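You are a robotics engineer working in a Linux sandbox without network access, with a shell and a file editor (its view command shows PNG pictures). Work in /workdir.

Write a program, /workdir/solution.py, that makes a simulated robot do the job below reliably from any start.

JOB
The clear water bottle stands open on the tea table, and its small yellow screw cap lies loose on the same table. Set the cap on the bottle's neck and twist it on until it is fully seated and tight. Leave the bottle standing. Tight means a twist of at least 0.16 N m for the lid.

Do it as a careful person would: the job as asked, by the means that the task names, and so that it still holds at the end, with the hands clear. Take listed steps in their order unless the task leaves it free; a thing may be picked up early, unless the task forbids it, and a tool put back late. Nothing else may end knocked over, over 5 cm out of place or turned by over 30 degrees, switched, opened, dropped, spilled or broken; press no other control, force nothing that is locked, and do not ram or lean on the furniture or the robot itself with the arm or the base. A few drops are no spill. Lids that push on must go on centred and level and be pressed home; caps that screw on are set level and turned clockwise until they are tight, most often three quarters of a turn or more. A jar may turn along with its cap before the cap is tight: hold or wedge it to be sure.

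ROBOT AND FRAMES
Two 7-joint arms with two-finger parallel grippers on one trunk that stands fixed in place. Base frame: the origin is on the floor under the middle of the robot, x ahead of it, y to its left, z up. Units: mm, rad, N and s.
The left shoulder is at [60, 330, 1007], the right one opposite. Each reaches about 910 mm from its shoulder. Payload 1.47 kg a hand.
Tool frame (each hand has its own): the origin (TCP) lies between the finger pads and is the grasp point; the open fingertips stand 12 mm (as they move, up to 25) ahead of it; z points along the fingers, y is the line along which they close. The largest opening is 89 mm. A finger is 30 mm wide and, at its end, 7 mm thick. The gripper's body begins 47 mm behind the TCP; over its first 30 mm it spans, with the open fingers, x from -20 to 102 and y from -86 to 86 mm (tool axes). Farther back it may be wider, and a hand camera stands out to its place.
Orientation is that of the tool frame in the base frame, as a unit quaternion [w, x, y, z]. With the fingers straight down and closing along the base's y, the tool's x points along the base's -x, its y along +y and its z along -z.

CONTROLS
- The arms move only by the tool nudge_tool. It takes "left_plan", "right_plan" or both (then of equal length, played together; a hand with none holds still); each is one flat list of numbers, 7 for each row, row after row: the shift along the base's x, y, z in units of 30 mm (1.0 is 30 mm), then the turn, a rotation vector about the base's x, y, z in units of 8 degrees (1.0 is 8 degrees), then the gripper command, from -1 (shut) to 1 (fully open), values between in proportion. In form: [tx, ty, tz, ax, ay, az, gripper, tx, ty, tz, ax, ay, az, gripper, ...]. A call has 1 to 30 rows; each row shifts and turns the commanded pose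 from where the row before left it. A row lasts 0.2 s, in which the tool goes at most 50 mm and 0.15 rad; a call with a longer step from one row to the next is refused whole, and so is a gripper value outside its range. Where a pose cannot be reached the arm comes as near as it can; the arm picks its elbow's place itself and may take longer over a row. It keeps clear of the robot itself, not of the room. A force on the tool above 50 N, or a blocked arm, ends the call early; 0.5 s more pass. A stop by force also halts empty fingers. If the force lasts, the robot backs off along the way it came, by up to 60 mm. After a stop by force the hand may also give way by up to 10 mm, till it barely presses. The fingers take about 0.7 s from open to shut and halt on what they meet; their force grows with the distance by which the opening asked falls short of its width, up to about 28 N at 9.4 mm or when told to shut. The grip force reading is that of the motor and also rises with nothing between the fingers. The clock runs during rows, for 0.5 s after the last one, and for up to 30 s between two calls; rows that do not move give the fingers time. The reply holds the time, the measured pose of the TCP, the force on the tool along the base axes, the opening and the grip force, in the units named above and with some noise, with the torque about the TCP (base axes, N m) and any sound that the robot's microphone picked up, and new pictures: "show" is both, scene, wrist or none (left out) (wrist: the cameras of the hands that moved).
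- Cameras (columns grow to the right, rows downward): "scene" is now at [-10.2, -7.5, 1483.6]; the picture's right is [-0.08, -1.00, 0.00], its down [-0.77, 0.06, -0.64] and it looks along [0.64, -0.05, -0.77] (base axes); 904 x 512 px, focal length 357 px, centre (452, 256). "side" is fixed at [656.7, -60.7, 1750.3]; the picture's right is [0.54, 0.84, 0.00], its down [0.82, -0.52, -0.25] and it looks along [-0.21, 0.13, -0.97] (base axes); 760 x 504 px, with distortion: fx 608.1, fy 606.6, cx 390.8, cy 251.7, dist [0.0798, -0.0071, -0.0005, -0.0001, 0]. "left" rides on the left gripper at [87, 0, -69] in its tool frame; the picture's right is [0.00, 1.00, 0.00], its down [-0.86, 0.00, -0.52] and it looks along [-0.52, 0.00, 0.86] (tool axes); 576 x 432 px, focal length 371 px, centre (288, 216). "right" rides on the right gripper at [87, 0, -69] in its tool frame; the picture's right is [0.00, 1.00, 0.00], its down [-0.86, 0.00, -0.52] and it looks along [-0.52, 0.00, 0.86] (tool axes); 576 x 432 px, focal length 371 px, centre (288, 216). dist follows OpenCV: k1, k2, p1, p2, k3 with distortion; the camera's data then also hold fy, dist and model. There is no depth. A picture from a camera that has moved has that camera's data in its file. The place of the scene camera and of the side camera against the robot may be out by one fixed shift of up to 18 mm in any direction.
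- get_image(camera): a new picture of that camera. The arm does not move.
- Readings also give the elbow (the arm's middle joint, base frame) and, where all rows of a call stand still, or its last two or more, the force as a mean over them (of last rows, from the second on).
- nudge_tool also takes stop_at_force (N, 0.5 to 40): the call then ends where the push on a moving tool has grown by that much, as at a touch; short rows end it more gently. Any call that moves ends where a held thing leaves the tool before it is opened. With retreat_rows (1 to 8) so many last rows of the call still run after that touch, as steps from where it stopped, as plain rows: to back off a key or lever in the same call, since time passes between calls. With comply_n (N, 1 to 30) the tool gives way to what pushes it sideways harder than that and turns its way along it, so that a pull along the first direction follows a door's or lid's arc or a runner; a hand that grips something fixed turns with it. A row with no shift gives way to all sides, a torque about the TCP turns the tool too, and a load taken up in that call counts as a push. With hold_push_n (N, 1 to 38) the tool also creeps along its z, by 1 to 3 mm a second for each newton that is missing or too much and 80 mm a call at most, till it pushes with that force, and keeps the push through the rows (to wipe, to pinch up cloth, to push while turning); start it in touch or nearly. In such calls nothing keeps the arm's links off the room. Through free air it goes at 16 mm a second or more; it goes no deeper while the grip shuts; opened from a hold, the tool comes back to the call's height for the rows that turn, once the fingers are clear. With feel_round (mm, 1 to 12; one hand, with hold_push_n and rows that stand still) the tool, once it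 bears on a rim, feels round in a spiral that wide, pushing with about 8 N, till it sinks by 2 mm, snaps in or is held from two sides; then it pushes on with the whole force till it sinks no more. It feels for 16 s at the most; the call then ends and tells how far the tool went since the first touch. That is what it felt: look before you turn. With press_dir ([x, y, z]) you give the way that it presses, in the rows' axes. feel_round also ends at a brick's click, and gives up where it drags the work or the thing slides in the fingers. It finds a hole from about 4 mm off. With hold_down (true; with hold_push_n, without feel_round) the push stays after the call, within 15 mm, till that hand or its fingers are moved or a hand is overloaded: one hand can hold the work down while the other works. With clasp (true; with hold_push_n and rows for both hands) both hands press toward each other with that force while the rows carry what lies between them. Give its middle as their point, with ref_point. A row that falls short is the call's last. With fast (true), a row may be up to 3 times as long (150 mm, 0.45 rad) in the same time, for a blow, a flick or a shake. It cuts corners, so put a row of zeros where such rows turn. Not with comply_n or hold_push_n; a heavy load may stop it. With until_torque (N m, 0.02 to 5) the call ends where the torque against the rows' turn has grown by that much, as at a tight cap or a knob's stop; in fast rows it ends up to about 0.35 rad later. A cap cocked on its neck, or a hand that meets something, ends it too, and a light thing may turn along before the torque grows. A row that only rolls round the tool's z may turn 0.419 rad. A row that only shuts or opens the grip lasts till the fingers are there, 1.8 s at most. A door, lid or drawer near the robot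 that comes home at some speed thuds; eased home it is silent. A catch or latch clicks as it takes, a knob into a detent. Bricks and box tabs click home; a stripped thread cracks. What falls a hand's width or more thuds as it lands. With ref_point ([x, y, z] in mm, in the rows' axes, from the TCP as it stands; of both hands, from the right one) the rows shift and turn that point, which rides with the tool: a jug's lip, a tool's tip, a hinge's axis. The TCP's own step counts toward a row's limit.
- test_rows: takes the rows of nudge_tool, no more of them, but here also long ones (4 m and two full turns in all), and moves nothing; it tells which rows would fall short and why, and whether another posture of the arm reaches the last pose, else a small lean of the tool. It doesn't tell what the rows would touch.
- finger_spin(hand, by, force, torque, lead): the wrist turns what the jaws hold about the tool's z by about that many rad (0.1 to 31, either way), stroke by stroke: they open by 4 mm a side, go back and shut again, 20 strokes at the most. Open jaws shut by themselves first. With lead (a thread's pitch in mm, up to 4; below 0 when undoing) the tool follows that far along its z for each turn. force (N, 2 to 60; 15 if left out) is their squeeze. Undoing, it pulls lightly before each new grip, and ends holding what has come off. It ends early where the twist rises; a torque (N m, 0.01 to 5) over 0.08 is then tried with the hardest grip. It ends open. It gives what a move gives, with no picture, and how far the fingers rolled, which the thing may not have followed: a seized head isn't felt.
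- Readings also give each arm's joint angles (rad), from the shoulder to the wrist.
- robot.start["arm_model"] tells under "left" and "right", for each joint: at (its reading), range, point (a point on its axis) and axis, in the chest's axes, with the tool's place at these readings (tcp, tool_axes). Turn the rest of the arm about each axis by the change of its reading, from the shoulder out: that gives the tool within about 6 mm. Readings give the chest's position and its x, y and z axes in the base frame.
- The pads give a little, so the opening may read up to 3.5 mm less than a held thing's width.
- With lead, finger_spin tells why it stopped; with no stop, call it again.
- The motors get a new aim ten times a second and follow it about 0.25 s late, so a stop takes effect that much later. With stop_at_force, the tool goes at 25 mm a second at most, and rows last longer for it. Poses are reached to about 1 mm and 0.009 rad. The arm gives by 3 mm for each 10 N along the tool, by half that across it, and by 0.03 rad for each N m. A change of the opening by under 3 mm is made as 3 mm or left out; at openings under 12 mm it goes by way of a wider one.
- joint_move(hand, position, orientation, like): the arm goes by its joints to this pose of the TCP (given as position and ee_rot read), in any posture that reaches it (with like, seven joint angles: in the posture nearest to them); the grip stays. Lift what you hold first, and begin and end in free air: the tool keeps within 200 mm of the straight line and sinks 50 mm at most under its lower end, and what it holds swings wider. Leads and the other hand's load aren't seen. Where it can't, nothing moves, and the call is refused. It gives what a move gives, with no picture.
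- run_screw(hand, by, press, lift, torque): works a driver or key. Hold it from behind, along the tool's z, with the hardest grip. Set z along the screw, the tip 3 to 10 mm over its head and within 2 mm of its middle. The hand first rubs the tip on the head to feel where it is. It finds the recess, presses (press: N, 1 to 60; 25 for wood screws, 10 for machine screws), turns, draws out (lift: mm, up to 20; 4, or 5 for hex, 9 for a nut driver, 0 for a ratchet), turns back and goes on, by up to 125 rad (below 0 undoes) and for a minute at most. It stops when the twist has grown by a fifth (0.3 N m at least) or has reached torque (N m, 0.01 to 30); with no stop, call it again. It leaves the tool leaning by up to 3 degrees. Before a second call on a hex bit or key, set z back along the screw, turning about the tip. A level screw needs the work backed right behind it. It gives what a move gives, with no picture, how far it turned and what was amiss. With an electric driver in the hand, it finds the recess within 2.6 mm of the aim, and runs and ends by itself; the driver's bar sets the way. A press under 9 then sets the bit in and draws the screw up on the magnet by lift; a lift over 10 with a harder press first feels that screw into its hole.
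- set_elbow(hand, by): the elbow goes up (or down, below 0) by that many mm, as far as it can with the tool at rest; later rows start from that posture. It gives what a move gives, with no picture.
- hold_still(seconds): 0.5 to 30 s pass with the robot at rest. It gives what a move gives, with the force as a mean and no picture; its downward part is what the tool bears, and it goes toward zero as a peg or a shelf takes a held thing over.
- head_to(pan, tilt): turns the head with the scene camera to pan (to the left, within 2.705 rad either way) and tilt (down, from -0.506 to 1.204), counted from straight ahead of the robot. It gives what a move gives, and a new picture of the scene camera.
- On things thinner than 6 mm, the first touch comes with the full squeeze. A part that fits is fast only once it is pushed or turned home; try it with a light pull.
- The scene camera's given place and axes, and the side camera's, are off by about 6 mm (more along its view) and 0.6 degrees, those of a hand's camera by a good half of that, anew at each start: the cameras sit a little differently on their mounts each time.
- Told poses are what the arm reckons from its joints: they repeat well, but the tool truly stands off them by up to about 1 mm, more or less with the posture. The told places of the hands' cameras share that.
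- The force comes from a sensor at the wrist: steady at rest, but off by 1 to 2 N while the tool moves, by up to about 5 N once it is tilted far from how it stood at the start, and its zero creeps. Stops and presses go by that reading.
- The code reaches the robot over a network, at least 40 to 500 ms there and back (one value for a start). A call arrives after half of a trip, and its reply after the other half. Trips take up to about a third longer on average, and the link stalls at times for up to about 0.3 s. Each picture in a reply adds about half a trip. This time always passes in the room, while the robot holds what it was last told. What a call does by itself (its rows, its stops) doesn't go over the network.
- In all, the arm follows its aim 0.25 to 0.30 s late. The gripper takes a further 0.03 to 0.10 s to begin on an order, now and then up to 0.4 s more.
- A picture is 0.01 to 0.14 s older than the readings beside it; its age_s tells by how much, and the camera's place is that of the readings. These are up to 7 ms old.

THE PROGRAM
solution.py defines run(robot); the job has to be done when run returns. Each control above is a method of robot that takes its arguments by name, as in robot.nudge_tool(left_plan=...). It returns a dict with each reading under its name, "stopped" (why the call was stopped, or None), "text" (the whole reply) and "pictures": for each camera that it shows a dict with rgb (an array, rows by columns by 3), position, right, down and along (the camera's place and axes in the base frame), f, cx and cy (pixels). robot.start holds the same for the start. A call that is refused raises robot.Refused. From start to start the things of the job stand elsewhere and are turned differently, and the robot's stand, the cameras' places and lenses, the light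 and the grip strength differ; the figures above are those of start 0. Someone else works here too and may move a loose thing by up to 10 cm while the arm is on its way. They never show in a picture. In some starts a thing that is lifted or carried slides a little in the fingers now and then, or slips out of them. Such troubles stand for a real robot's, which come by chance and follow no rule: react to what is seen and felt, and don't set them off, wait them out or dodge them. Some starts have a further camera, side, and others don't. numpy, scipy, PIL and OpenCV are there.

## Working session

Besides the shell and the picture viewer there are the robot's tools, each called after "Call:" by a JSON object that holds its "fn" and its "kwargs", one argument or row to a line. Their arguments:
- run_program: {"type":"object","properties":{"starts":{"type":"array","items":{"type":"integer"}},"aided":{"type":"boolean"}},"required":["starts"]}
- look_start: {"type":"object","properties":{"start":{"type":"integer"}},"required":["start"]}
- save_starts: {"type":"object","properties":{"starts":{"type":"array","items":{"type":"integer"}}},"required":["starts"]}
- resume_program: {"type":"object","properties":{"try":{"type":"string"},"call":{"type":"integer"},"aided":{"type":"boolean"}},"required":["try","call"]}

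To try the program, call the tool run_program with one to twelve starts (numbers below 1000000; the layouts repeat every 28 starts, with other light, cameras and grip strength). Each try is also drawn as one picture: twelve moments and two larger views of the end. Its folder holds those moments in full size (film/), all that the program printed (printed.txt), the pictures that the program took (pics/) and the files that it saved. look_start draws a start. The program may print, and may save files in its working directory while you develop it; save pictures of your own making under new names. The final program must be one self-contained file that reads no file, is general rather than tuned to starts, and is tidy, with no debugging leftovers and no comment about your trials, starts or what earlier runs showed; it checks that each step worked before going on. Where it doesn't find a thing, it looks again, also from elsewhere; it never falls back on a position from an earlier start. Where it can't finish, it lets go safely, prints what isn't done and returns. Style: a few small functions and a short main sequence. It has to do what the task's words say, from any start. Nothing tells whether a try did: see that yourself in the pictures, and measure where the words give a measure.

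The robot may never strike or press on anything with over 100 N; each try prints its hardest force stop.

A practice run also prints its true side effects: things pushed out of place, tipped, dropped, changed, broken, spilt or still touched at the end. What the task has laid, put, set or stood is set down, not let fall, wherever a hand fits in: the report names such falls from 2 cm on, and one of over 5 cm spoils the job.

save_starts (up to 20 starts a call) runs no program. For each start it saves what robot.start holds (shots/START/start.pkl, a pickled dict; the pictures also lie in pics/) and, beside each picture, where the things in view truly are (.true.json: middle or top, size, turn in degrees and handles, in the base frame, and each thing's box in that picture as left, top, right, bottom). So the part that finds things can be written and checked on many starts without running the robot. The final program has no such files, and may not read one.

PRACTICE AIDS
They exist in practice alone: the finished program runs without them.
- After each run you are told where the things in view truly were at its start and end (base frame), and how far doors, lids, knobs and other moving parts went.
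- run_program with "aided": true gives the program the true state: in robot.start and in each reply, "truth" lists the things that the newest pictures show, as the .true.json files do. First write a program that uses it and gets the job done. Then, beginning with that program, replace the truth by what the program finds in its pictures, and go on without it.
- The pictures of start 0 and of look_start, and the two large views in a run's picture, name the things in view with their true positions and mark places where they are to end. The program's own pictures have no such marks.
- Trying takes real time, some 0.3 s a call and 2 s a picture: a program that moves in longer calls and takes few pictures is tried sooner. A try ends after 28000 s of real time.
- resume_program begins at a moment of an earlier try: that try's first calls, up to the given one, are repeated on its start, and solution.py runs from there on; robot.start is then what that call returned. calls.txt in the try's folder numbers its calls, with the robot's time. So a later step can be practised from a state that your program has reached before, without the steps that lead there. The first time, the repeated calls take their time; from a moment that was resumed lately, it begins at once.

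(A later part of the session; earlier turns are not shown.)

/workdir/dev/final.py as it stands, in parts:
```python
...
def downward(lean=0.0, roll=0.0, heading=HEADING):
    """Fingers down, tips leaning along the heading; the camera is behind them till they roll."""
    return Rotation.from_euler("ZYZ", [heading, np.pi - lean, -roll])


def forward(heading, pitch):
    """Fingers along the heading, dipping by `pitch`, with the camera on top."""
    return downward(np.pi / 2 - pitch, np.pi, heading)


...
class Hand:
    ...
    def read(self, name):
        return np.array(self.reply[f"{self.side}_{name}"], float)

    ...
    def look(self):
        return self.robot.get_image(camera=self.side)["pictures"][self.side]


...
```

View /workdir/runs/026_start117/film.png

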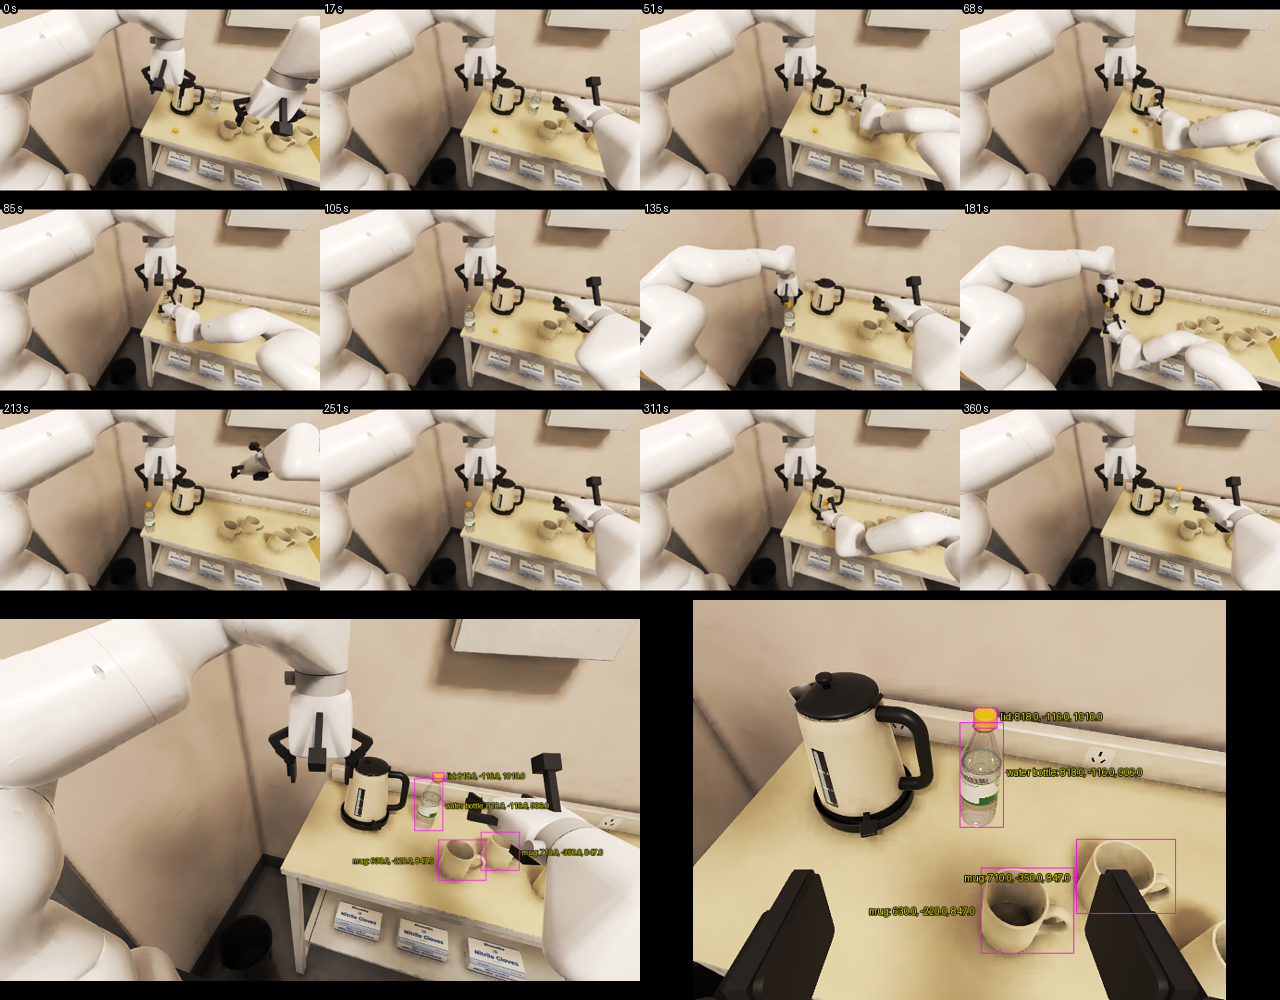

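```bash
cd /workdir; cat dev/final.py; cat dev/mk.sh; cat dev/t26.py
```

```text
"""Screw the loose yellow cap onto the open water bottle.

The right hand stands the bottle where the left hand can work on it from above
and holds it; the left hand sets the cap on the neck and twists it tight.
Lengths are in mm and angles in rad, in the base frame.
"""
from collections import namedtuple
from contextlib import suppress

import cv2
import numpy as np
from scipy import ndimage, optimize, sparse
from scipy.spatial.transform import Rotation

TABLE = 800.0                       # height of the table top
RING = TABLE + 199.5                # underside of the yellow ring on the bottle's neck
RIM, SUNK = 13.5, 7.1               # cap's underside over RING: on the rim, and on the thread
LOW = TABLE + 48                    # height at which the cap is moved about
FINGER = 25.5                       # TCP over the underside of a cap that is held
SHADE = 2.9                         # shaded by the fingers, a held cap seems this much farther off
TORQUE, PITCH = 0.25, 3.0           # twist to end with (N m), and the thread's pitch
SHOULDER = {"left": np.array([60.0, 330.0]), "right": np.array([60.0, -330.0])}
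HEADING, TIPPING = 0.25, -0.85      # the way that the left hand leans: as a rule, and to tip the cap
NEAR_SIDE, FAR_SIDE = 0.0, 3.0      # its rolls that put its camera behind it and before it
CARRY, HOLD = (TABLE + 132, 0.44), (TABLE + 72, 0.12)  # right hand's grips: height, pitch
CELL = 5.0
GRID = np.stack(np.mgrid[400:1050:CELL, -450:400:CELL], -1)

# The cap is None once it is on the neck; bare marks the cells of GRID that are free table.
Scene = namedtuple("Scene", "bottle cap top_up bare")


class Trouble(Exception):
    """A step did not work."""


def check(ok, trouble):
    if not ok:
        raise Trouble(trouble)


def length(v):
    return np.linalg.norm(v, axis=-1)


def unit(v):
    return v / length(v)


def at(xy, z):
    """The points xy at height z."""
    xy = np.asarray(xy, float)[..., :2]
    return np.concatenate([xy, np.full(xy.shape[:-1] + (1,), z)], -1)


# ---------------------------------------------------------------- moving

def downward(lean=0.0, roll=0.0, heading=HEADING):
    """Fingers down, tips leaning along the heading; the camera is behind them till they roll."""
    return Rotation.from_euler("ZYZ", [heading, np.pi - lean, -roll])


def forward(heading, pitch):
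    """Fingers along the heading, dipping by `pitch`, with the camera on top."""
    return downward(np.pi / 2 - pitch, np.pi, heading)


def beside(bottle, grip, back=0.0, up=0.0):
    """The right hand's pose for a grip on the bottle, or so far short of it."""
    way = unit(bottle - SHOULDER["right"])
    return at(bottle - back * way, grip[0] + up), forward(np.arctan2(way[1], way[0]), grip[1])


# For each hand: its opening, its resting pose, and the joint angles that it prefers.
OPEN = {"left": 55, "right": 89}
REST = {"left": ([400, 150, 1220], downward()),
        "right": ([470, -170, 1180], forward(0.26, 0.3))}
POSTURE = {"left": [0.7, -0.2, -0.2, 1.5, 0.0, 1.8, -2.4],
           "right": [0.1, -0.8, 0.2, 2.75, 0.0, -0.1, 0.0]}


class Hand:
    def __init__(self, robot, side):
        self.robot, self.side, self.reply = robot, side, robot.start
        self.jaws = 1.0

    def read(self, name):
        return np.array(self.reply[f"{self.side}_{name}"], float)

    @property
    def place(self):
        return self.read("position")

    @property
    def turn(self):
        return Rotation.from_quat(np.roll(self.read("ee_rot"), -1))

    @property
    def load(self):
        return -self.read("contact_force")[2]

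    @property
    def holding(self):
        return self.jaws == -1 and self.read("gripper_width") > 10

    def rows(self, poses, step):
        rows, place, turn = [], self.place, self.turn
        for to_place, to_turn in poses:
            shift, spin = to_place - place, (to_turn * turn.inv()).as_rotvec()
            n = int(max(length(shift) / step, length(spin) / 0.13)) + 1
            rows += n * [*(shift / n / 30), *(np.degrees(spin) / n / 8), self.jaws]
            place, turn = np.array(to_place, float), to_turn
        return [float(v) for v in rows]

    def send(self, rows, **options):
        for i in range(0, len(rows), 210):
            self.reply = self.robot.nudge_tool(**{f"{self.side}_plan": rows[i:i + 210]}, **options)
            if self.reply["stopped"]:
                break
        return self.reply["stopped"]

    def move(self, *poses, step=40.0):
        """Move through the poses (place, turn) by `step` mm a row, and tell whether the hand arrived."""
        return not self.send(self.rows(poses, step)) and length(self.place - poses[-1][0]) < 8

    def go(self, *poses, step=40.0):
        check(self.move(*poses, step=step), self.reply["stopped"] or f"the {self.side} hand fell short")

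    def swing(self, place, turn):
        """Go through free air by the joints, into a posture that leaves them room."""
        with suppress(self.robot.Refused):
            self.reply = self.robot.joint_move(hand=self.side, position=[float(v) for v in place],
                                               orientation=np.roll(turn.as_quat(), 1).tolist(),
                                               like=POSTURE[self.side])

    def reaches(self, *poses):
        reply = self.robot.test_rows(**{f"{self.side}_plan": self.rows(poses, 100.0)[:210]})
        return "every row is in reach" in reply["text"]

    def touch_down(self, depth, step, force=3.0):
        """Go down by `depth` at most, and tell whether something came to bear the hand."""
        rows = self.rows([(self.place - [0, 0, depth], self.turn)], step)
        return "force" in str(self.send(rows, stop_at_force=force))

    def rise(self, by, step=10.0):
        self.go((self.place + [0, 0, by], self.turn), step=step)

    def grip(self, opening):
        """Set the jaws and return the opening that they come to."""
        self.jaws = float(np.clip(opening / 44.5 - 1, -1, 1))
        self.send(3 * ([0.0] * 6 + [self.jaws]))
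        return self.read("gripper_width")

    def spin(self, by):
        """Twist what is between the jaws, open them, and tell whether it came tight."""
        torque, lead = (TORQUE, PITCH) if by > 0 else (2 * TORQUE, -PITCH)
        self.reply = self.robot.finger_spin(hand=self.side, by=by, force=25, torque=torque, lead=lead)
        tight = "torque asked for" in str(self.reply["stopped"])
        self.grip(OPEN[self.side])
        return tight

    def withdraw(self):
        """Open, back away along the fingers, and go up to rest."""
        if self.place[2] < RING + 100:
            self.grip(OPEN[self.side])
            back = self.place - self.turn.apply([0, 0, 110])
            self.move((back, self.turn), (at(back, max(back[2], RING + 90)), self.turn), step=25)
        self.jaws = 1.0
        self.rest()

    def rest(self):
        self.move(REST[self.side])
        self.swing(*REST[self.side])

    def look(self):
        return self.robot.get_image(camera=self.side)["pictures"][self.side]


# ---------------------------------------------------------------- seeing

def lathe(*profile):
    a = np.linspace(0, 2 * np.pi, 90, endpoint=False)
    return np.vstack([at(r * np.c_[np.cos(a), np.sin(a)], z) for r, z in profile])


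# A yellow thing. For finding it: its middle's height, a radius that is yellow, radii that are
# not, and the least contrast. For measuring it: its shape, and how far round from its near side
# the outline is used.
CAP = dict(middle=6.7, yellow=9, plain=(29,), contrast=0.17, arc=3.05,
           shape=lathe((15.75, 0), (15.75, 11.9), (15.3, 12.95), (14.25, 13.4)))
BAND = dict(middle=1.5, yellow=15, plain=(6, 23), contrast=0.07, arc=1.2,
            shape=lathe((15.5, 0), (15.5, 3)))
CAPPED = dict(BAND, middle=15, yellow=10, plain=(25,), contrast=0.3)


def project(pic, points):
    d = points - pic["position"]
    return (pic["f"] * np.stack([d @ pic["right"], d @ pic["down"]], -1)
            / np.maximum(d @ pic["along"], 1)[..., None] + [pic["cx"], pic["cy"]])


def sample(image, pixels, order=1):
    return ndimage.map_coordinates(image, [pixels[..., 1], pixels[..., 0]], order=order)


def yellowness(pic):
    r, g, b = cv2.split(cv2.GaussianBlur(pic["rgb"].astype(np.float32), (0, 0), 0.6))
    return (np.minimum(r, 1.25 * g) - b) / (r + 25) * (g < 1.1 * r)


def likeness(pic, thing, places):
    """How much the picture looks like the thing at each of the places, a grid of 2 mm."""
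    flat = sample(yellowness(pic), project(pic, places + [0, 0, thing["middle"]]))
    dx, dy = np.mgrid[-30:31:2, -30:31:2]

    def mean(angle, radius):
        patch = (abs(np.hypot(dx, dy) - radius) <= 2) & (np.cos(np.arctan2(dy, dx) - angle) > 0.92)
        return cv2.filter2D(flat, -1, patch / patch.sum())

    sectors = [mean(a, thing["yellow"]) - np.max([mean(a, r) for r in thing["plain"]], 0)
               for a in np.arange(8) * np.pi / 4]
    return np.sort(sectors, 0)[1:6].mean(0)


def find(pics, thing, z, near=(730, -50), within=380):
    """Where the thing is if its underside is at height z, or None; the two best views decide."""
    xy = np.stack(np.mgrid[-within - 30:within + 30:2.0, -within - 30:within + 30:2.0], -1) + near
    scores = np.array([likeness(p, thing, at(xy, z)) for p in pics]) * (length(xy - near) < within)
    agreed = np.sort(ndimage.maximum_filter(scores, (1, 13, 13)), 0)[-2:].mean(0)
    if agreed.max() < thing["contrast"]:
        return None
    score = max(scores * (length(xy - xy[agreed == agreed.max()].mean(0)) < 30), key=np.max)
    return xy[(score > 0.9 * score.max()) & (length(xy - xy[score == score.max()][0]) < 12)].mean(0)


def fit(pics, thing, guess, free=3):
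    """Fit the thing's outline to the pictures; only the first `free` coordinates change."""
    centre = np.array(guess, float)
    for span in (6.0, 3.5, 2.0, 1.2):
        edges = []
        for pic in pics:
            down = project(pic, centre - [0, 0, 10]) - project(pic, centre)
            a = np.arctan2(down[1], down[0]) + np.linspace(-1, 1, 41) * thing["arc"]
            out = np.c_[np.cos(a), np.sin(a)]
            pixels = project(pic, thing["shape"] + centre)
            rim = pixels[(pixels @ out.T).argmax(0)]
            t = np.linspace(-span, span, 61) * pic["f"] / length(centre - pic["position"])
            across = sample(yellowness(pic), rim[:, None] + t[:, None] * out[:, None])
            if thing is CAPPED:
                across = np.maximum.accumulate(across[:, ::-1], 1)[:, ::-1]
            fall = np.maximum(-np.gradient(across, axis=1), 1e-6) ** 4
            edges.append((pic, out, (rim * out).sum(1) + fall @ t / fall.sum(1)))

        def misfit(step):
            points = thing["shape"] + centre + np.pad(step, (0, 3 - free))
            return np.hstack([(project(p, points) @ out.T).max(0) - seen for p, out, seen in edges])

        centre[:free] += optimize.least_squares(misfit, np.zeros(free), loss="soft_l1", f_scale=0.3).x
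    return centre


def locate(pic, thing, z, near, within, trouble, free=2):
    """Find the thing close to where it should be, and measure it."""
    xy = find([pic], thing, z, near[:2], within)
    check(xy is not None, trouble)
    return fit([pic], thing, at(xy, z), free)


def gap(pic, neck):
    """How much of the neck shows between the ring and the cap, on the camera's side."""
    way = pic["position"] - neck
    a = np.arctan2(way[1], way[0]) + np.linspace(-0.5, 0.5, 11)
    wall = neck[:2] + 15.5 * np.c_[np.cos(a), np.sin(a)]
    lines = np.array([at(wall, neck[2] + z) for z in np.arange(-4, 16, 0.1)])
    shade = sample(yellowness(pic), project(pic, lines))
    yellow = shade > 0.55 * shade.max()
    return 0.1 * np.median((np.maximum.accumulate(yellow) & ~yellow).sum(0))


def lies_top_up(pics, cap):
    """Whether the loose cap shows its even top, not its dark hollow or its side."""
    disc = np.stack(np.mgrid[-15:16, -15:16], -1)
    evenness = []
    for pic in pics:
        xy = find([pic], CAP, TABLE, cap, 20)
        if xy is not None:
            top = at(disc, 13.4) + fit([pic], CAP, at(xy, TABLE), free=2)
            red = sample(pic["rgb"][..., 0] + 1.0, project(pic, top))
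            dark, bright = np.percentile(red[length(disc) < 12], 10), np.percentile(red[length(disc) < 15], 90)
            evenness.append(dark / bright)
    return np.percentile(evenness or [1], 75) > 0.93


def bare_table(pic, seed):
    """The cells of GRID that the picture shows as part of the smooth surface round the seed."""
    light = np.log(cv2.GaussianBlur(pic["rgb"].astype(np.float32), (0, 0), 1.2) + 20)
    slope = np.hypot(cv2.Sobel(light, -1, 1, 0), cv2.Sobel(light, -1, 0, 1)).max(-1) / 8
    smooth = ndimage.binary_opening((slope < 0.013) & (pic["rgb"][..., 1] > 70), iterations=4)
    parts = ndimage.grey_dilation(ndimage.label(smooth)[0], size=5)
    parts = sample(parts, project(pic, at(GRID, TABLE)), order=0)
    votes = np.bincount(parts[length(GRID - seed) < 90], minlength=2)
    return (parts == 1 + votes[1:].argmax()) & votes[1:].any()


def read_scene(pics, first):
    """What the pictures show, or None if the bottle or the cap is missing from them."""
    bottle, cap = find(pics, CAPPED, RING), None
    if bottle is None:
        bottle, cap = find(pics, BAND, RING), find(pics, CAP, TABLE)
        if bottle is None or cap is None:
            return None
    seed = next(p for p in (first and first.cap, cap, bottle) if p is not None)
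    bare = np.any([bare_table(p, seed) for p in pics], 0) | (length(GRID - bottle) < 45)
    return Scene(bottle, cap, cap is None or lies_top_up(pics, cap), bare)


def survey(left, right, first):
    """Look over the table from four places, and from more while something is missing."""
    views = [(right, ([640, -170, 1200], forward(0.26, 0.87))),
             (left, ([550, 150, 1180], downward())),
             (right, ([560, -60, 1180], forward(0.6, 0.5))),
             (right, ([480, -260, 1200], forward(0.0, 0.7))),
             (right, ([700, -30, 1200], forward(0.6, 0.87))),
             (left, ([560, 260, 1180], downward(0.3)))]
    pics = [right.look(), left.look()]
    for hand, pose in views:
        hand.move(pose)
        pics.append(hand.look())
        hand.rest()
        scene = len(pics) >= 4 and read_scene(pics, first)
        if scene:
            return scene
    return None


# ---------------------------------------------------------------- planning

def in_reach(xy, side):
    """Whether that hand can work on a bottle that stands at xy."""
    return length(xy - SHOULDER[side]) < {"left": 649, "right": 860}[side]


def clear_of(xy, cap, margin=0):
    """Whether a bottle at xy leaves room for the left arm at the cap."""
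    way = unit(SHOULDER["left"] - cap)
    under_arm = cap + np.clip((xy - cap) @ way, 0, 300)[..., None] * way
    camera = cap + downward().apply([100, 0, 0])[:2]
    return np.min([length(xy - cap) - 135, length(xy - under_arm) - 95, length(xy - camera) - 85], 0) > margin


def best_spot(bare, allowed, near, enough):
    """The allowed place with enough bare table round it, or else the most; None if there is none."""
    room = ndimage.distance_transform_edt(bare, sampling=CELL) * allowed
    score = np.minimum(room, enough) - 0.01 * length(GRID - near)
    return GRID.reshape(-1, 2)[score.argmax()] if room.flat[score.argmax()] > 15 else None


def work_spot(scene):
    """Where the bottle should stand to be closed, or None if the cap lies in the way."""
    def fits(xy):
        return in_reach(xy, "left") & in_reach(xy, "right") & (scene.cap is None or clear_of(xy, scene.cap))

    return scene.bottle if fits(scene.bottle) else best_spot(scene.bare, fits(GRID), SHOULDER["left"], 55)


def cap_spot(first):
    """A roomy place for handling the cap, near where it lay at first."""
    span = length(GRID - SHOULDER["left"])
    spot = best_spot(first.bare | (length(GRID - first.cap) < 45), (590 < span) & (span < 750), first.cap, 85)
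    check(spot is not None, "there is no free place for the cap")
    return spot


def parking_spot(scene, spot):
    """Where the bottle should stand while the cap is brought to the spot and turned over."""
    def fits(xy):
        clear = [clear_of(xy, p, margin=40) for p in np.linspace(scene.cap, spot, 4)]
        return in_reach(xy, "right") & np.all(clear, 0) & (xy[..., 1] < spot[1])

    return scene.bottle if fits(scene.bottle) else best_spot(scene.bare, fits(GRID), spot - [0, 250], 60)


def route(bare, start, goal):
    """The way for the bottle that stays best over bare table."""
    disc = length(np.stack(np.mgrid[-9:10, -9:10], -1)) * CELL < 42
    cost = (1 + 25 * ndimage.convolve(1.0 - bare, disc / disc.sum())
            + 25 * ndimage.gaussian_filter(1.0 - bare, 40 / CELL))
    cost = (cost + np.maximum(length(GRID - SHOULDER["right"]) - 875, 0)).ravel()
    steps = [(i, j) for i in range(3) for j in range(-2, 3) if np.gcd(i, j) == 1 and (i, j) > (0, 0)]
    offsets = [i * GRID.shape[1] + j for i, j in steps]
    graph = sparse.diags([np.hypot(*s) * (cost[k:] + cost[:-k]) for s, k in zip(steps, offsets)], offsets)
    first, last = (length(GRID - p).argmin() for p in (start, goal))
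    towards = sparse.csgraph.dijkstra(graph.tocsr(), False, last, return_predecessors=True)[1]
    cells = [first]
    while cells[-1] != last:
        cells.append(towards[cells[-1]])
    return [start, *GRID.reshape(-1, 2)[cells[2:-1:2]], goal]


# ---------------------------------------------------------------- the bottle

def grip_bottle(right, bottle, grip):
    right.go(beside(bottle, grip), step=20)
    right.grip(70)
    check(55 < right.grip(0) < 66, "the bottle was not gripped")


def carry_bottle(right, points, unloaded):
    """Carry the bottle just above the table, minding its weight; lower it, and tell whether it stands."""
    for point in points:
        right.go(beside(point, CARRY, up=18), step=12)
        check(right.load > unloaded + 2.3, "the bottle slid in the fingers")
    return right.touch_down(28, 3.0, force=5.0)


def move_bottle(right, scene, goal):
    """Stand the bottle at the goal, unless it is there already."""
    check(goal is not None, "there is no free place for the bottle")
    if goal is scene.bottle:
        return
    bottle, top = scene.bottle, CAPPED if scene.cap is None else BAND
    right.swing(*beside(bottle, CARRY, 130, 170))
    for back, up in ((130, 170), (95, 65), (55, 38)):
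        right.go(beside(bottle, CARRY, back, up))
        bottle = locate(right.look(), top, RING, bottle, 25, "the bottle has moved")[:2]
    points, unloaded = route(scene.bare, bottle, goal), right.load
    grip_bottle(right, bottle, CARRY)
    if not carry_bottle(right, points, unloaded):
        carry_bottle(right, points[::-1], unloaded)
        raise Trouble("the bottle found nothing to stand on")
    right.withdraw()


# ---------------------------------------------------------------- the cap

def grip_cap(left, cap, later, lean=0.0, short=0.0):
    """Grip the cap from above, leaning as the reach for it and for the later points demands."""
    way = unit(cap - SHOULDER["left"])
    entry = at(SHOULDER["left"] + min(590, length(cap - SHOULDER["left"])) * way, RING + 90)
    points = [p + at(8 * way, 0) for p in (entry, at(cap, TABLE + 80), at(cap, TABLE + 20), *later)]
    turns = map(downward, np.arange(lean, 0.53, 0.065))
    turn = next((t for t in turns if left.reaches(*[(p, t) for p in points])), None)
    check(turn is not None, "the cap is out of reach")
    left.grip(OPEN["left"])
    left.go((entry, turn), (at(cap, TABLE + 80), turn))
    cap = locate(left.look(), CAP, TABLE, cap, 25, "the cap has moved")
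    left.go((cap + [-short, 0, 62], turn), step=10)
    left.touch_down(44, 2.5)
    check(left.place[2] < TABLE + 31.5, "the fingers did not get down round the cap")
    left.rise(2.8)
    check(10 < left.grip(0) < 35, "the cap was not gripped")


def lay_cap(left, spot, turn):
    left.move((at(spot, LOW), turn), step=15)
    left.touch_down(34, 2.0)
    left.grip(48)


def topple_cap(left):
    """Nudge a cap that stands on edge between the jaws both ways, so that it falls flat."""
    left.grip(OPEN["left"])
    above, across = left.place + [0, 0, 15], left.turn.apply([0, 36, 0])
    left.go(*[(above + k * across, left.turn) for k in (0, 1, -1)], step=5)


def turn_cap_over(left, spot):
    """Tip the cap onto its edge, take it anew, and tip it on till its top comes up."""
    lean, steep = np.arccos(-left.turn.apply([0, 0, 1])[2]), downward(0.35, np.pi, TIPPING)
    left.go((at(spot, LOW), downward(lean, np.pi / 2, 0.0)), (at(spot, LOW), steep))
    lay_cap(left, spot, downward(1.535 - lean, np.pi, TIPPING))
    spot = spot + 18 * np.array([np.cos(TIPPING), np.sin(TIPPING)])
    left.go((left.place + [0, 0, 7], left.turn), (at(spot, TABLE + 31), steep), step=8)
    check(left.grip(0) > 10, "the cap did not stay on its edge")
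    lay_cap(left, spot, downward(1.2, np.pi, TIPPING))
    left.go((left.place + [0, 0, 50], left.turn), (at(spot, TABLE + 80), steep))


def ready_cap(left, right, scene, spot):
    """Get the bottle out of the way, or else bring a cap that lies badly to the spot, top up."""
    parking = parking_spot(scene, spot)
    if parking is not scene.bottle:
        return move_bottle(right, scene, parking)
    grip_cap(left, scene.cap, [at(spot, LOW)], lean=0.3, short=8)
    if left.read("gripper_width") < 22:
        return topple_cap(left)
    left.go((at(left.place, LOW), left.turn), (at(spot, LOW), left.turn), step=20)
    return lay_cap(left, spot, left.turn) if scene.top_up else turn_cap_over(left, spot)


def seek_neck(left, bottle):
    """Lower the cap over the neck, trying close by wherever it lands on the rim."""
    turn, first, along = left.turn, left.look(), Rotation.from_euler("z", HEADING)
    neck = locate(first, BAND, RING, bottle, 25, "the bottle has moved")
    offsets = [(0.65 * i, 1.1 * j, 0) for i in range(-6, 7) for j in (-1, 0, 1) if (i + j) % 2 == 0]
    offsets = along.apply(sorted(offsets, key=lambda o: np.hypot(o[0], 1.9 * o[1])))
    for tries in (7, len(offsets)):
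        left.go((at(neck, RING + 75), turn), step=20)
        pic = left.look()
        neck = fit([first, pic], BAND, locate(pic, BAND, RING, neck, 12, "the bottle has moved"))
        held = locate(pic, CAP, left.place[2] - FINGER, left.place, 15, "the cap has slipped", free=3)
        aim = left.place + neck - held + along.apply([SHADE, 0, 0])
        for offset in offsets[:tries]:
            left.go((aim + offset + [0, 0, RIM + 3], turn), step=10)
            left.touch_down(14, 1.2)
            if left.place[2] - aim[2] < (RIM + SUNK) / 2:
                left.grip(OPEN["left"])
                return neck[:2]
    raise Trouble("the cap does not go over the neck")


def set_cap(left, bottle, cap):
    """Take the cap to the neck and set it on; where that fails, lay it back."""
    way = unit(cap - bottle)
    climb = [at(cap, TABLE + 80), at(bottle + min(160, length(cap - bottle)) * way, RING - 15),
             at(bottle + 70 * way, RING + 68)]
    grip_cap(left, cap, [*climb, at(bottle, RING + 75)])
    check(left.read("gripper_width") > 28, "the cap does not lie flat")
    try:
        left.go(*[(p, left.turn) for p in climb], step=30)
        return seek_neck(left, bottle)
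    finally:
        if left.holding:
            left.move(*[(p, left.turn) for p in (at(left.place, RING + 75), *climb[::-1])], step=30)
            lay_cap(left, cap, left.turn)


def reach_over(left, bottle):
    """Bring the open left hand over a cap that is on the neck already."""
    left.go((at(bottle - [20, 0], RING + 70), downward()))
    return locate(left.look(), CAPPED, RING, bottle, 25, "the bottle has moved")[:2]


def inspect(left, bottle, side):
    """With the open left hand round the cap: the neck's place and the gap under the cap."""
    left.go((at(bottle, RING + SUNK + FINGER), downward(roll=side)), step=5)
    pic = left.look()
    neck = locate(pic, CAPPED, RING, bottle, 20, "the cap is not on the neck")
    return neck[:2], gap(pic, neck)


def screw_cap(left, right, bottle):
    """Hold the bottle low down and twist the cap till it is both seated and tight."""
    near = inspect(left, bottle, NEAR_SIDE)[0]
    far = inspect(left, near, FAR_SIDE)[0]
    camera_error = (far - near) / 2
    right.go(beside(near + camera_error, HOLD, 120, 15))
    grip_bottle(right, near + camera_error, HOLD)
    for _ in range(3):
        axis = inspect(left, far - camera_error, FAR_SIDE)[0] - camera_error
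        left.go((at(axis, RING + SUNK + FINGER), downward(roll=FAR_SIDE)), step=5)
        tight = left.spin(9)
        if tight and all(inspect(left, axis, side)[1] < 1 for side in (FAR_SIDE, NEAR_SIDE)):
            return
        if tight:
            left.spin(-4)
    raise Trouble("the cap does not screw home")


# ---------------------------------------------------------------- the job

def close_bottle(left, right, scene, first):
    """Take the next step towards a closed bottle, and tell whether it is closed now."""
    goal = work_spot(scene)
    if scene.cap is not None and (goal is None or not scene.top_up):
        ready_cap(left, right, scene, cap_spot(first))
        return False
    move_bottle(right, scene, goal)
    screw_cap(left, right, reach_over(left, goal) if scene.cap is None else set_cap(left, goal, scene.cap))
    return True


def let_go(left, right):
    """Set down what is held, and take both hands away."""
    for hand in (left, right):
        if hand.holding:
            hand.touch_down(34, 3.0, force=5.0)
        hand.withdraw()


def get_ready(robot):
    """Turn the right hand's camera to the top, and bring both hands to rest."""
    left, right = Hand(robot, "left"), Hand(robot, "right")
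    right.move(([450, -220, 1200], downward(heading=-1.44)), ([470, -170, 1190], forward(0.26, 1.05)))
    let_go(left, right)
    return left, right


def run(robot):
    left, right = get_ready(robot)
    first, closed = None, False
    for _ in range(40):
        scene = survey(left, right, first)
        if scene is None:
            print("The bottle or the cap is not to be seen.")
            break
        first, closed = first or scene, closed and scene.cap is None
        if closed and length(scene.bottle - first.bottle) < 45:
            print("Done: the cap is seated and tight, and the bottle stands in its place.")
            return
        try:
            if closed:
                move_bottle(right, scene, first.bottle)
            else:
                closed = close_bottle(left, right, scene, first)
        except (Trouble, robot.Refused) as trouble:
            print(f"Trouble: {trouble}.")
        let_go(left, right)
    print("Not done:", "the bottle is not back in its place." if closed else "the cap is not screwed on.")
cd /workdir && cat dev/final.py dev/wrap.py > solution.py
import re,glob,sys,numpy as np
from collections import defaultdict
R=defaultdict(list)
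for d in sorted(sum([glob.glob(f'/workdir/runs/{p}_*') for p in sys.argv[1:]],[])):
    for l in open(d+'/dev.txt'):
        m=re.match(r'\[(\d+)\] t=\d+ (\w) (\S+) p=(\[.*?\]) F=(\[.*?\])',l)
        if m and m.group(3).startswith(('move','swing')):
            F=np.array(eval(m.group(5)))
            if np.hypot(*F[:2])>4 or F[2]>4.5 or F[2]<-7: R[m.group(2),m.group(3).replace('<close_bottle','')[:45]].append((d[14:],m.group(1),m.group(4),m.group(5)))
for k,v in R.items():
    print(k,len(v)); [print('    ',*x) for x in v[:4]]
```

```bash
cd /workdir; python3 - <<'E'
s=open('dev/final.py').read()
s=s.replace('''REST = {"left": ([400, 150, 1220], downward()),''','''REST = {"left": ([340, 330, 1260], downward()),''')
s=s.replace('''    views = [(right, ([640, -170, 1200], forward(0.26, 0.87))),
             (left, ([550, 150, 1180], downward())),''','''    views = [(right, ([640, -170, 1200], forward(0.26, 0.87))),
             (left, ([400, 150, 1220], downward())),
             (left, ([550, 150, 1180], downward())),''')
s=s.replace("pics = [right.look(), left.look()]","pics = [right.look()]")
open('dev/final.py','w').write(s)
E
diff dev/final.py dev/final_v6.py; sh dev/mk.sh; cat dev/wrap.py; cat dev/v.sh; grep -n "" runs/026_start117/printed.txt | head; ls runs | tail -15
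```

```text
76c76
< REST = {"left": ([340, 330, 1260], downward()),
---
> REST = {"left": ([400, 150, 1220], downward()),
320d319
<              (left, ([400, 150, 1220], downward())),
326c325
<     pics = [right.look()]
---
>     pics = [right.look(), left.look()]

# ---- development wrapper
import pickle as _pk, traceback as _tb, sys as _sys, builtins as _b
_run = run
_out = []
def print(*a):
    _out.append(' '.join(str(x) for x in a))
    if not str(a[0]).startswith(' '): _b.print(*a)
def _spy(name, show):
    f = globals()[name]
    def g(*a, **k):
        r = f(*a, **k); print('   ' + name, show(r, a)); return r
    globals()[name] = g
_rd = lambda v: None if v is None else np.round(v, 1).tolist()
_spy('locate', lambda r, a: _rd(r)); _spy('gap', lambda r, a: _rd(r))
_spy('read_scene', lambda r, a: r and (_rd(r.bottle), _rd(r.cap), bool(r.top_up)))
for _n in ('work_spot', 'cap_spot', 'parking_spot'): _spy(_n, lambda r, a: _rd(r))
class _Proxy:
    def __init__(s, r):
        s.r, s.start, s.Refused, s.log, s.n = r, r.start, r.Refused, [], 0
    def __getattr__(s, name):
        def f(**k):
            rep = getattr(s.r, name)(**k); s.n += 1
            fr = _sys._getframe(1); who = []
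            while fr and fr.f_code.co_name != '_dev':
                who.append(fr.f_code.co_name); fr = fr.f_back
            who = '<'.join(w for w in who[:-1] if w not in ('g', 'send', '<genexpr>', '<listcomp>'))
            h = k.get('hand') or k.get('camera') or ('left' if 'left_plan' in k else 'right')
            tr = [(t['name'][:3], *[int(v) for v in t['centre']], t.get('tilt'), int(t.get('yaw') or 0)) for t in (rep.get('truth') or []) if t['name'] in ('lid', 'water bottle')]
            known = ('time_s', 'left_', 'right_', 'chest', 'head pan')
            x = [l for l in rep['text'].split('\n') if not l.startswith(known) and 'allow a turn' not in l and l != rep['stopped']]
            if name == 'get_image':
                s.log.append(dict(tag=who, cam=h, pic=rep['pictures'][h], truth=tr, state={a: b for a, b in rep.items() if a not in ('pictures', 'text')}))
                _out.append(f"[{s.n}] pic{len(s.log)-1} {h} {who} {tr}")
            elif name == 'test_rows':
                _out.append(f"[{s.n}] test {rep['text'][:100]!r}")
            else:
                _out.append(f"[{s.n}] t={rep['time_s']:.0f} {h[0]} {who} p={rep[h+'_position']} F={rep[h+'_contact_force']} Tz={rep[h+'_ft_torque'][2]} w={rep[h+'_gripper_width']} q={[round(v,1) for v in rep[h+'_joint angles']]} {rep['stopped'] or ''} {' | '.join(x)[:300]}")
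                if name == 'finger_spin': _out.append('   keys ' + str([(a, b) for a, b in rep.items() if not a.startswith(('left', 'right', 'chest', 'text', 'truth', 'head'))]))
            return rep
        return f
def _dev(robot):
    p = _Proxy(robot)
    try:
        _run(p)
    except Exception:
        _out.append(_tb.format_exc()); _b.print('EXC', _tb.format_exc().splitlines()[-1])
    finally:
        _pk.dump(p.log, open('log.pkl', 'wb')); open('dev.txt', 'w').write('\n'.join(_out) + '\n')
run = _dev
#!/bin/sh
# usage: v.sh run from to
awk -v a=$2 -v b=$3 '{ if (match($0,/^\[[0-9]+\]/)) n=substr($0,2,RLENGTH-2)+0; if (n>=a && n<=b) print }' /workdir/runs/$1/dev.txt | grep -v '\] test' | sed -e 's/<close_bottle//' -e 's/ q=\[[^]]*\]//' -e 's/ Tz=[-0-9.]*//' | cut -c1-${4:-170}
1:Trouble: the right hand fell short.
2:Trouble: the right hand fell short.
3:Done: the cap is seated and tight, and the bottle stands in its place.
024_start7
025_start112
025_start113
025_start114
025_start115
025_start116
025_start117
025_start118
025_start119
025_start120
025_start121
025_start122
025_start123
026_start112
026_start117
```

View /workdir/start0/pics/000_scene.png

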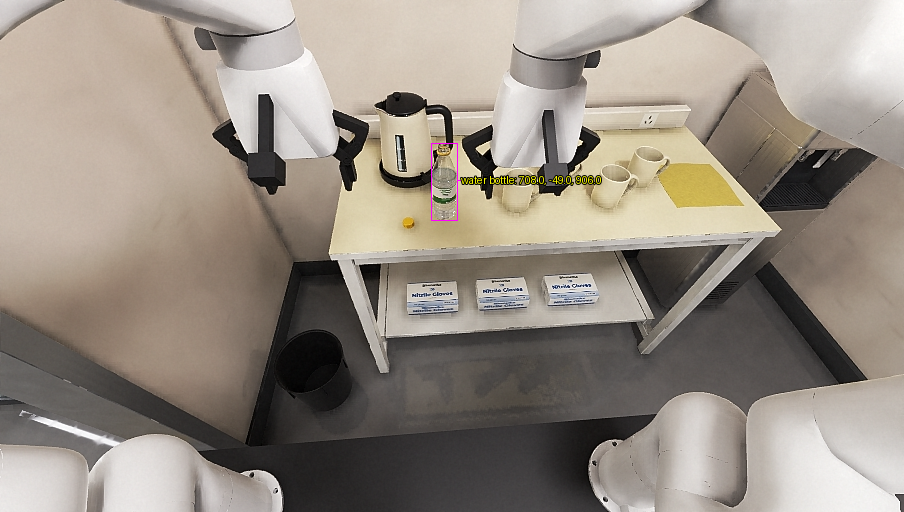

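Call:
{"fn": "run_program", "kwargs": {
  "starts": [5,117]
}}

```text
start 5: the program ran to its end; ended at 385 s after 224 calls; force stops 0; side effects: none; picture: runs/027_start5/film.png
truly, at the start (base frame, mm): water bottle middle [814.0, -120.0, 906.0], turned -9.0 degrees; lid middle [570.0, 100.0, 806.0], turned 0.0 degrees; mug middle [630.0, -220.0, 847.0], turned -90.0 degrees
truly, at the end (base frame, mm): water bottle middle [816.0, -121.0, 906.0], turned -4.0 degrees; mug middle [630.0, -220.0, 847.0], turned -90.0 degrees; lid middle [816.0, -121.0, 1010.0], turned 61.0 degrees; mug middle [710.0, -350.0, 847.0], turned -90.0 degrees
truly, parts that move: kettle lid turns from 0 (shut) to 82 (open) degrees: -0 at the start, -0 to -0 on the way, -0 at the end; kettle switch turns from 0 (shut) to 14 (open) degrees: 0 at the start, 0 to 0 on the way, 0 at the end
Trouble: the bottle slid in the fingers.
Done: the cap is seated and tight, and the bottle stands in its place.

start 117: the program ran to its end; ended at 329 s after 186 calls; force stops 0; side effects: none; picture: runs/027_start117/film.png
truly, at the start (base frame, mm): water bottle middle [814.0, -120.0, 906.0], turned -9.0 degrees; mug middle [630.0, -220.0, 847.0], turned -90.0 degrees
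truly, at the end (base frame, mm): water bottle middle [820.0, -116.0, 906.0], turned -7.0 degrees; mug middle [630.0, -220.0, 847.0], turned -90.0 degrees; lid middle [820.0, -116.0, 1010.0], turned 61.0 degrees; mug middle [710.0, -350.0, 847.0], turned -90.0 degrees
truly, parts that move: kettle lid turns from 0 (shut) to 82 (open) degrees: -0 at the start, -0 to -0 on the way, -0 at the end; kettle switch turns from 0 (shut) to 14 (open) degrees: 0 at the start, 0 to 0 on the way, 0 at the end
Done: the cap is seated and tight, and the bottle stands in its place.
```

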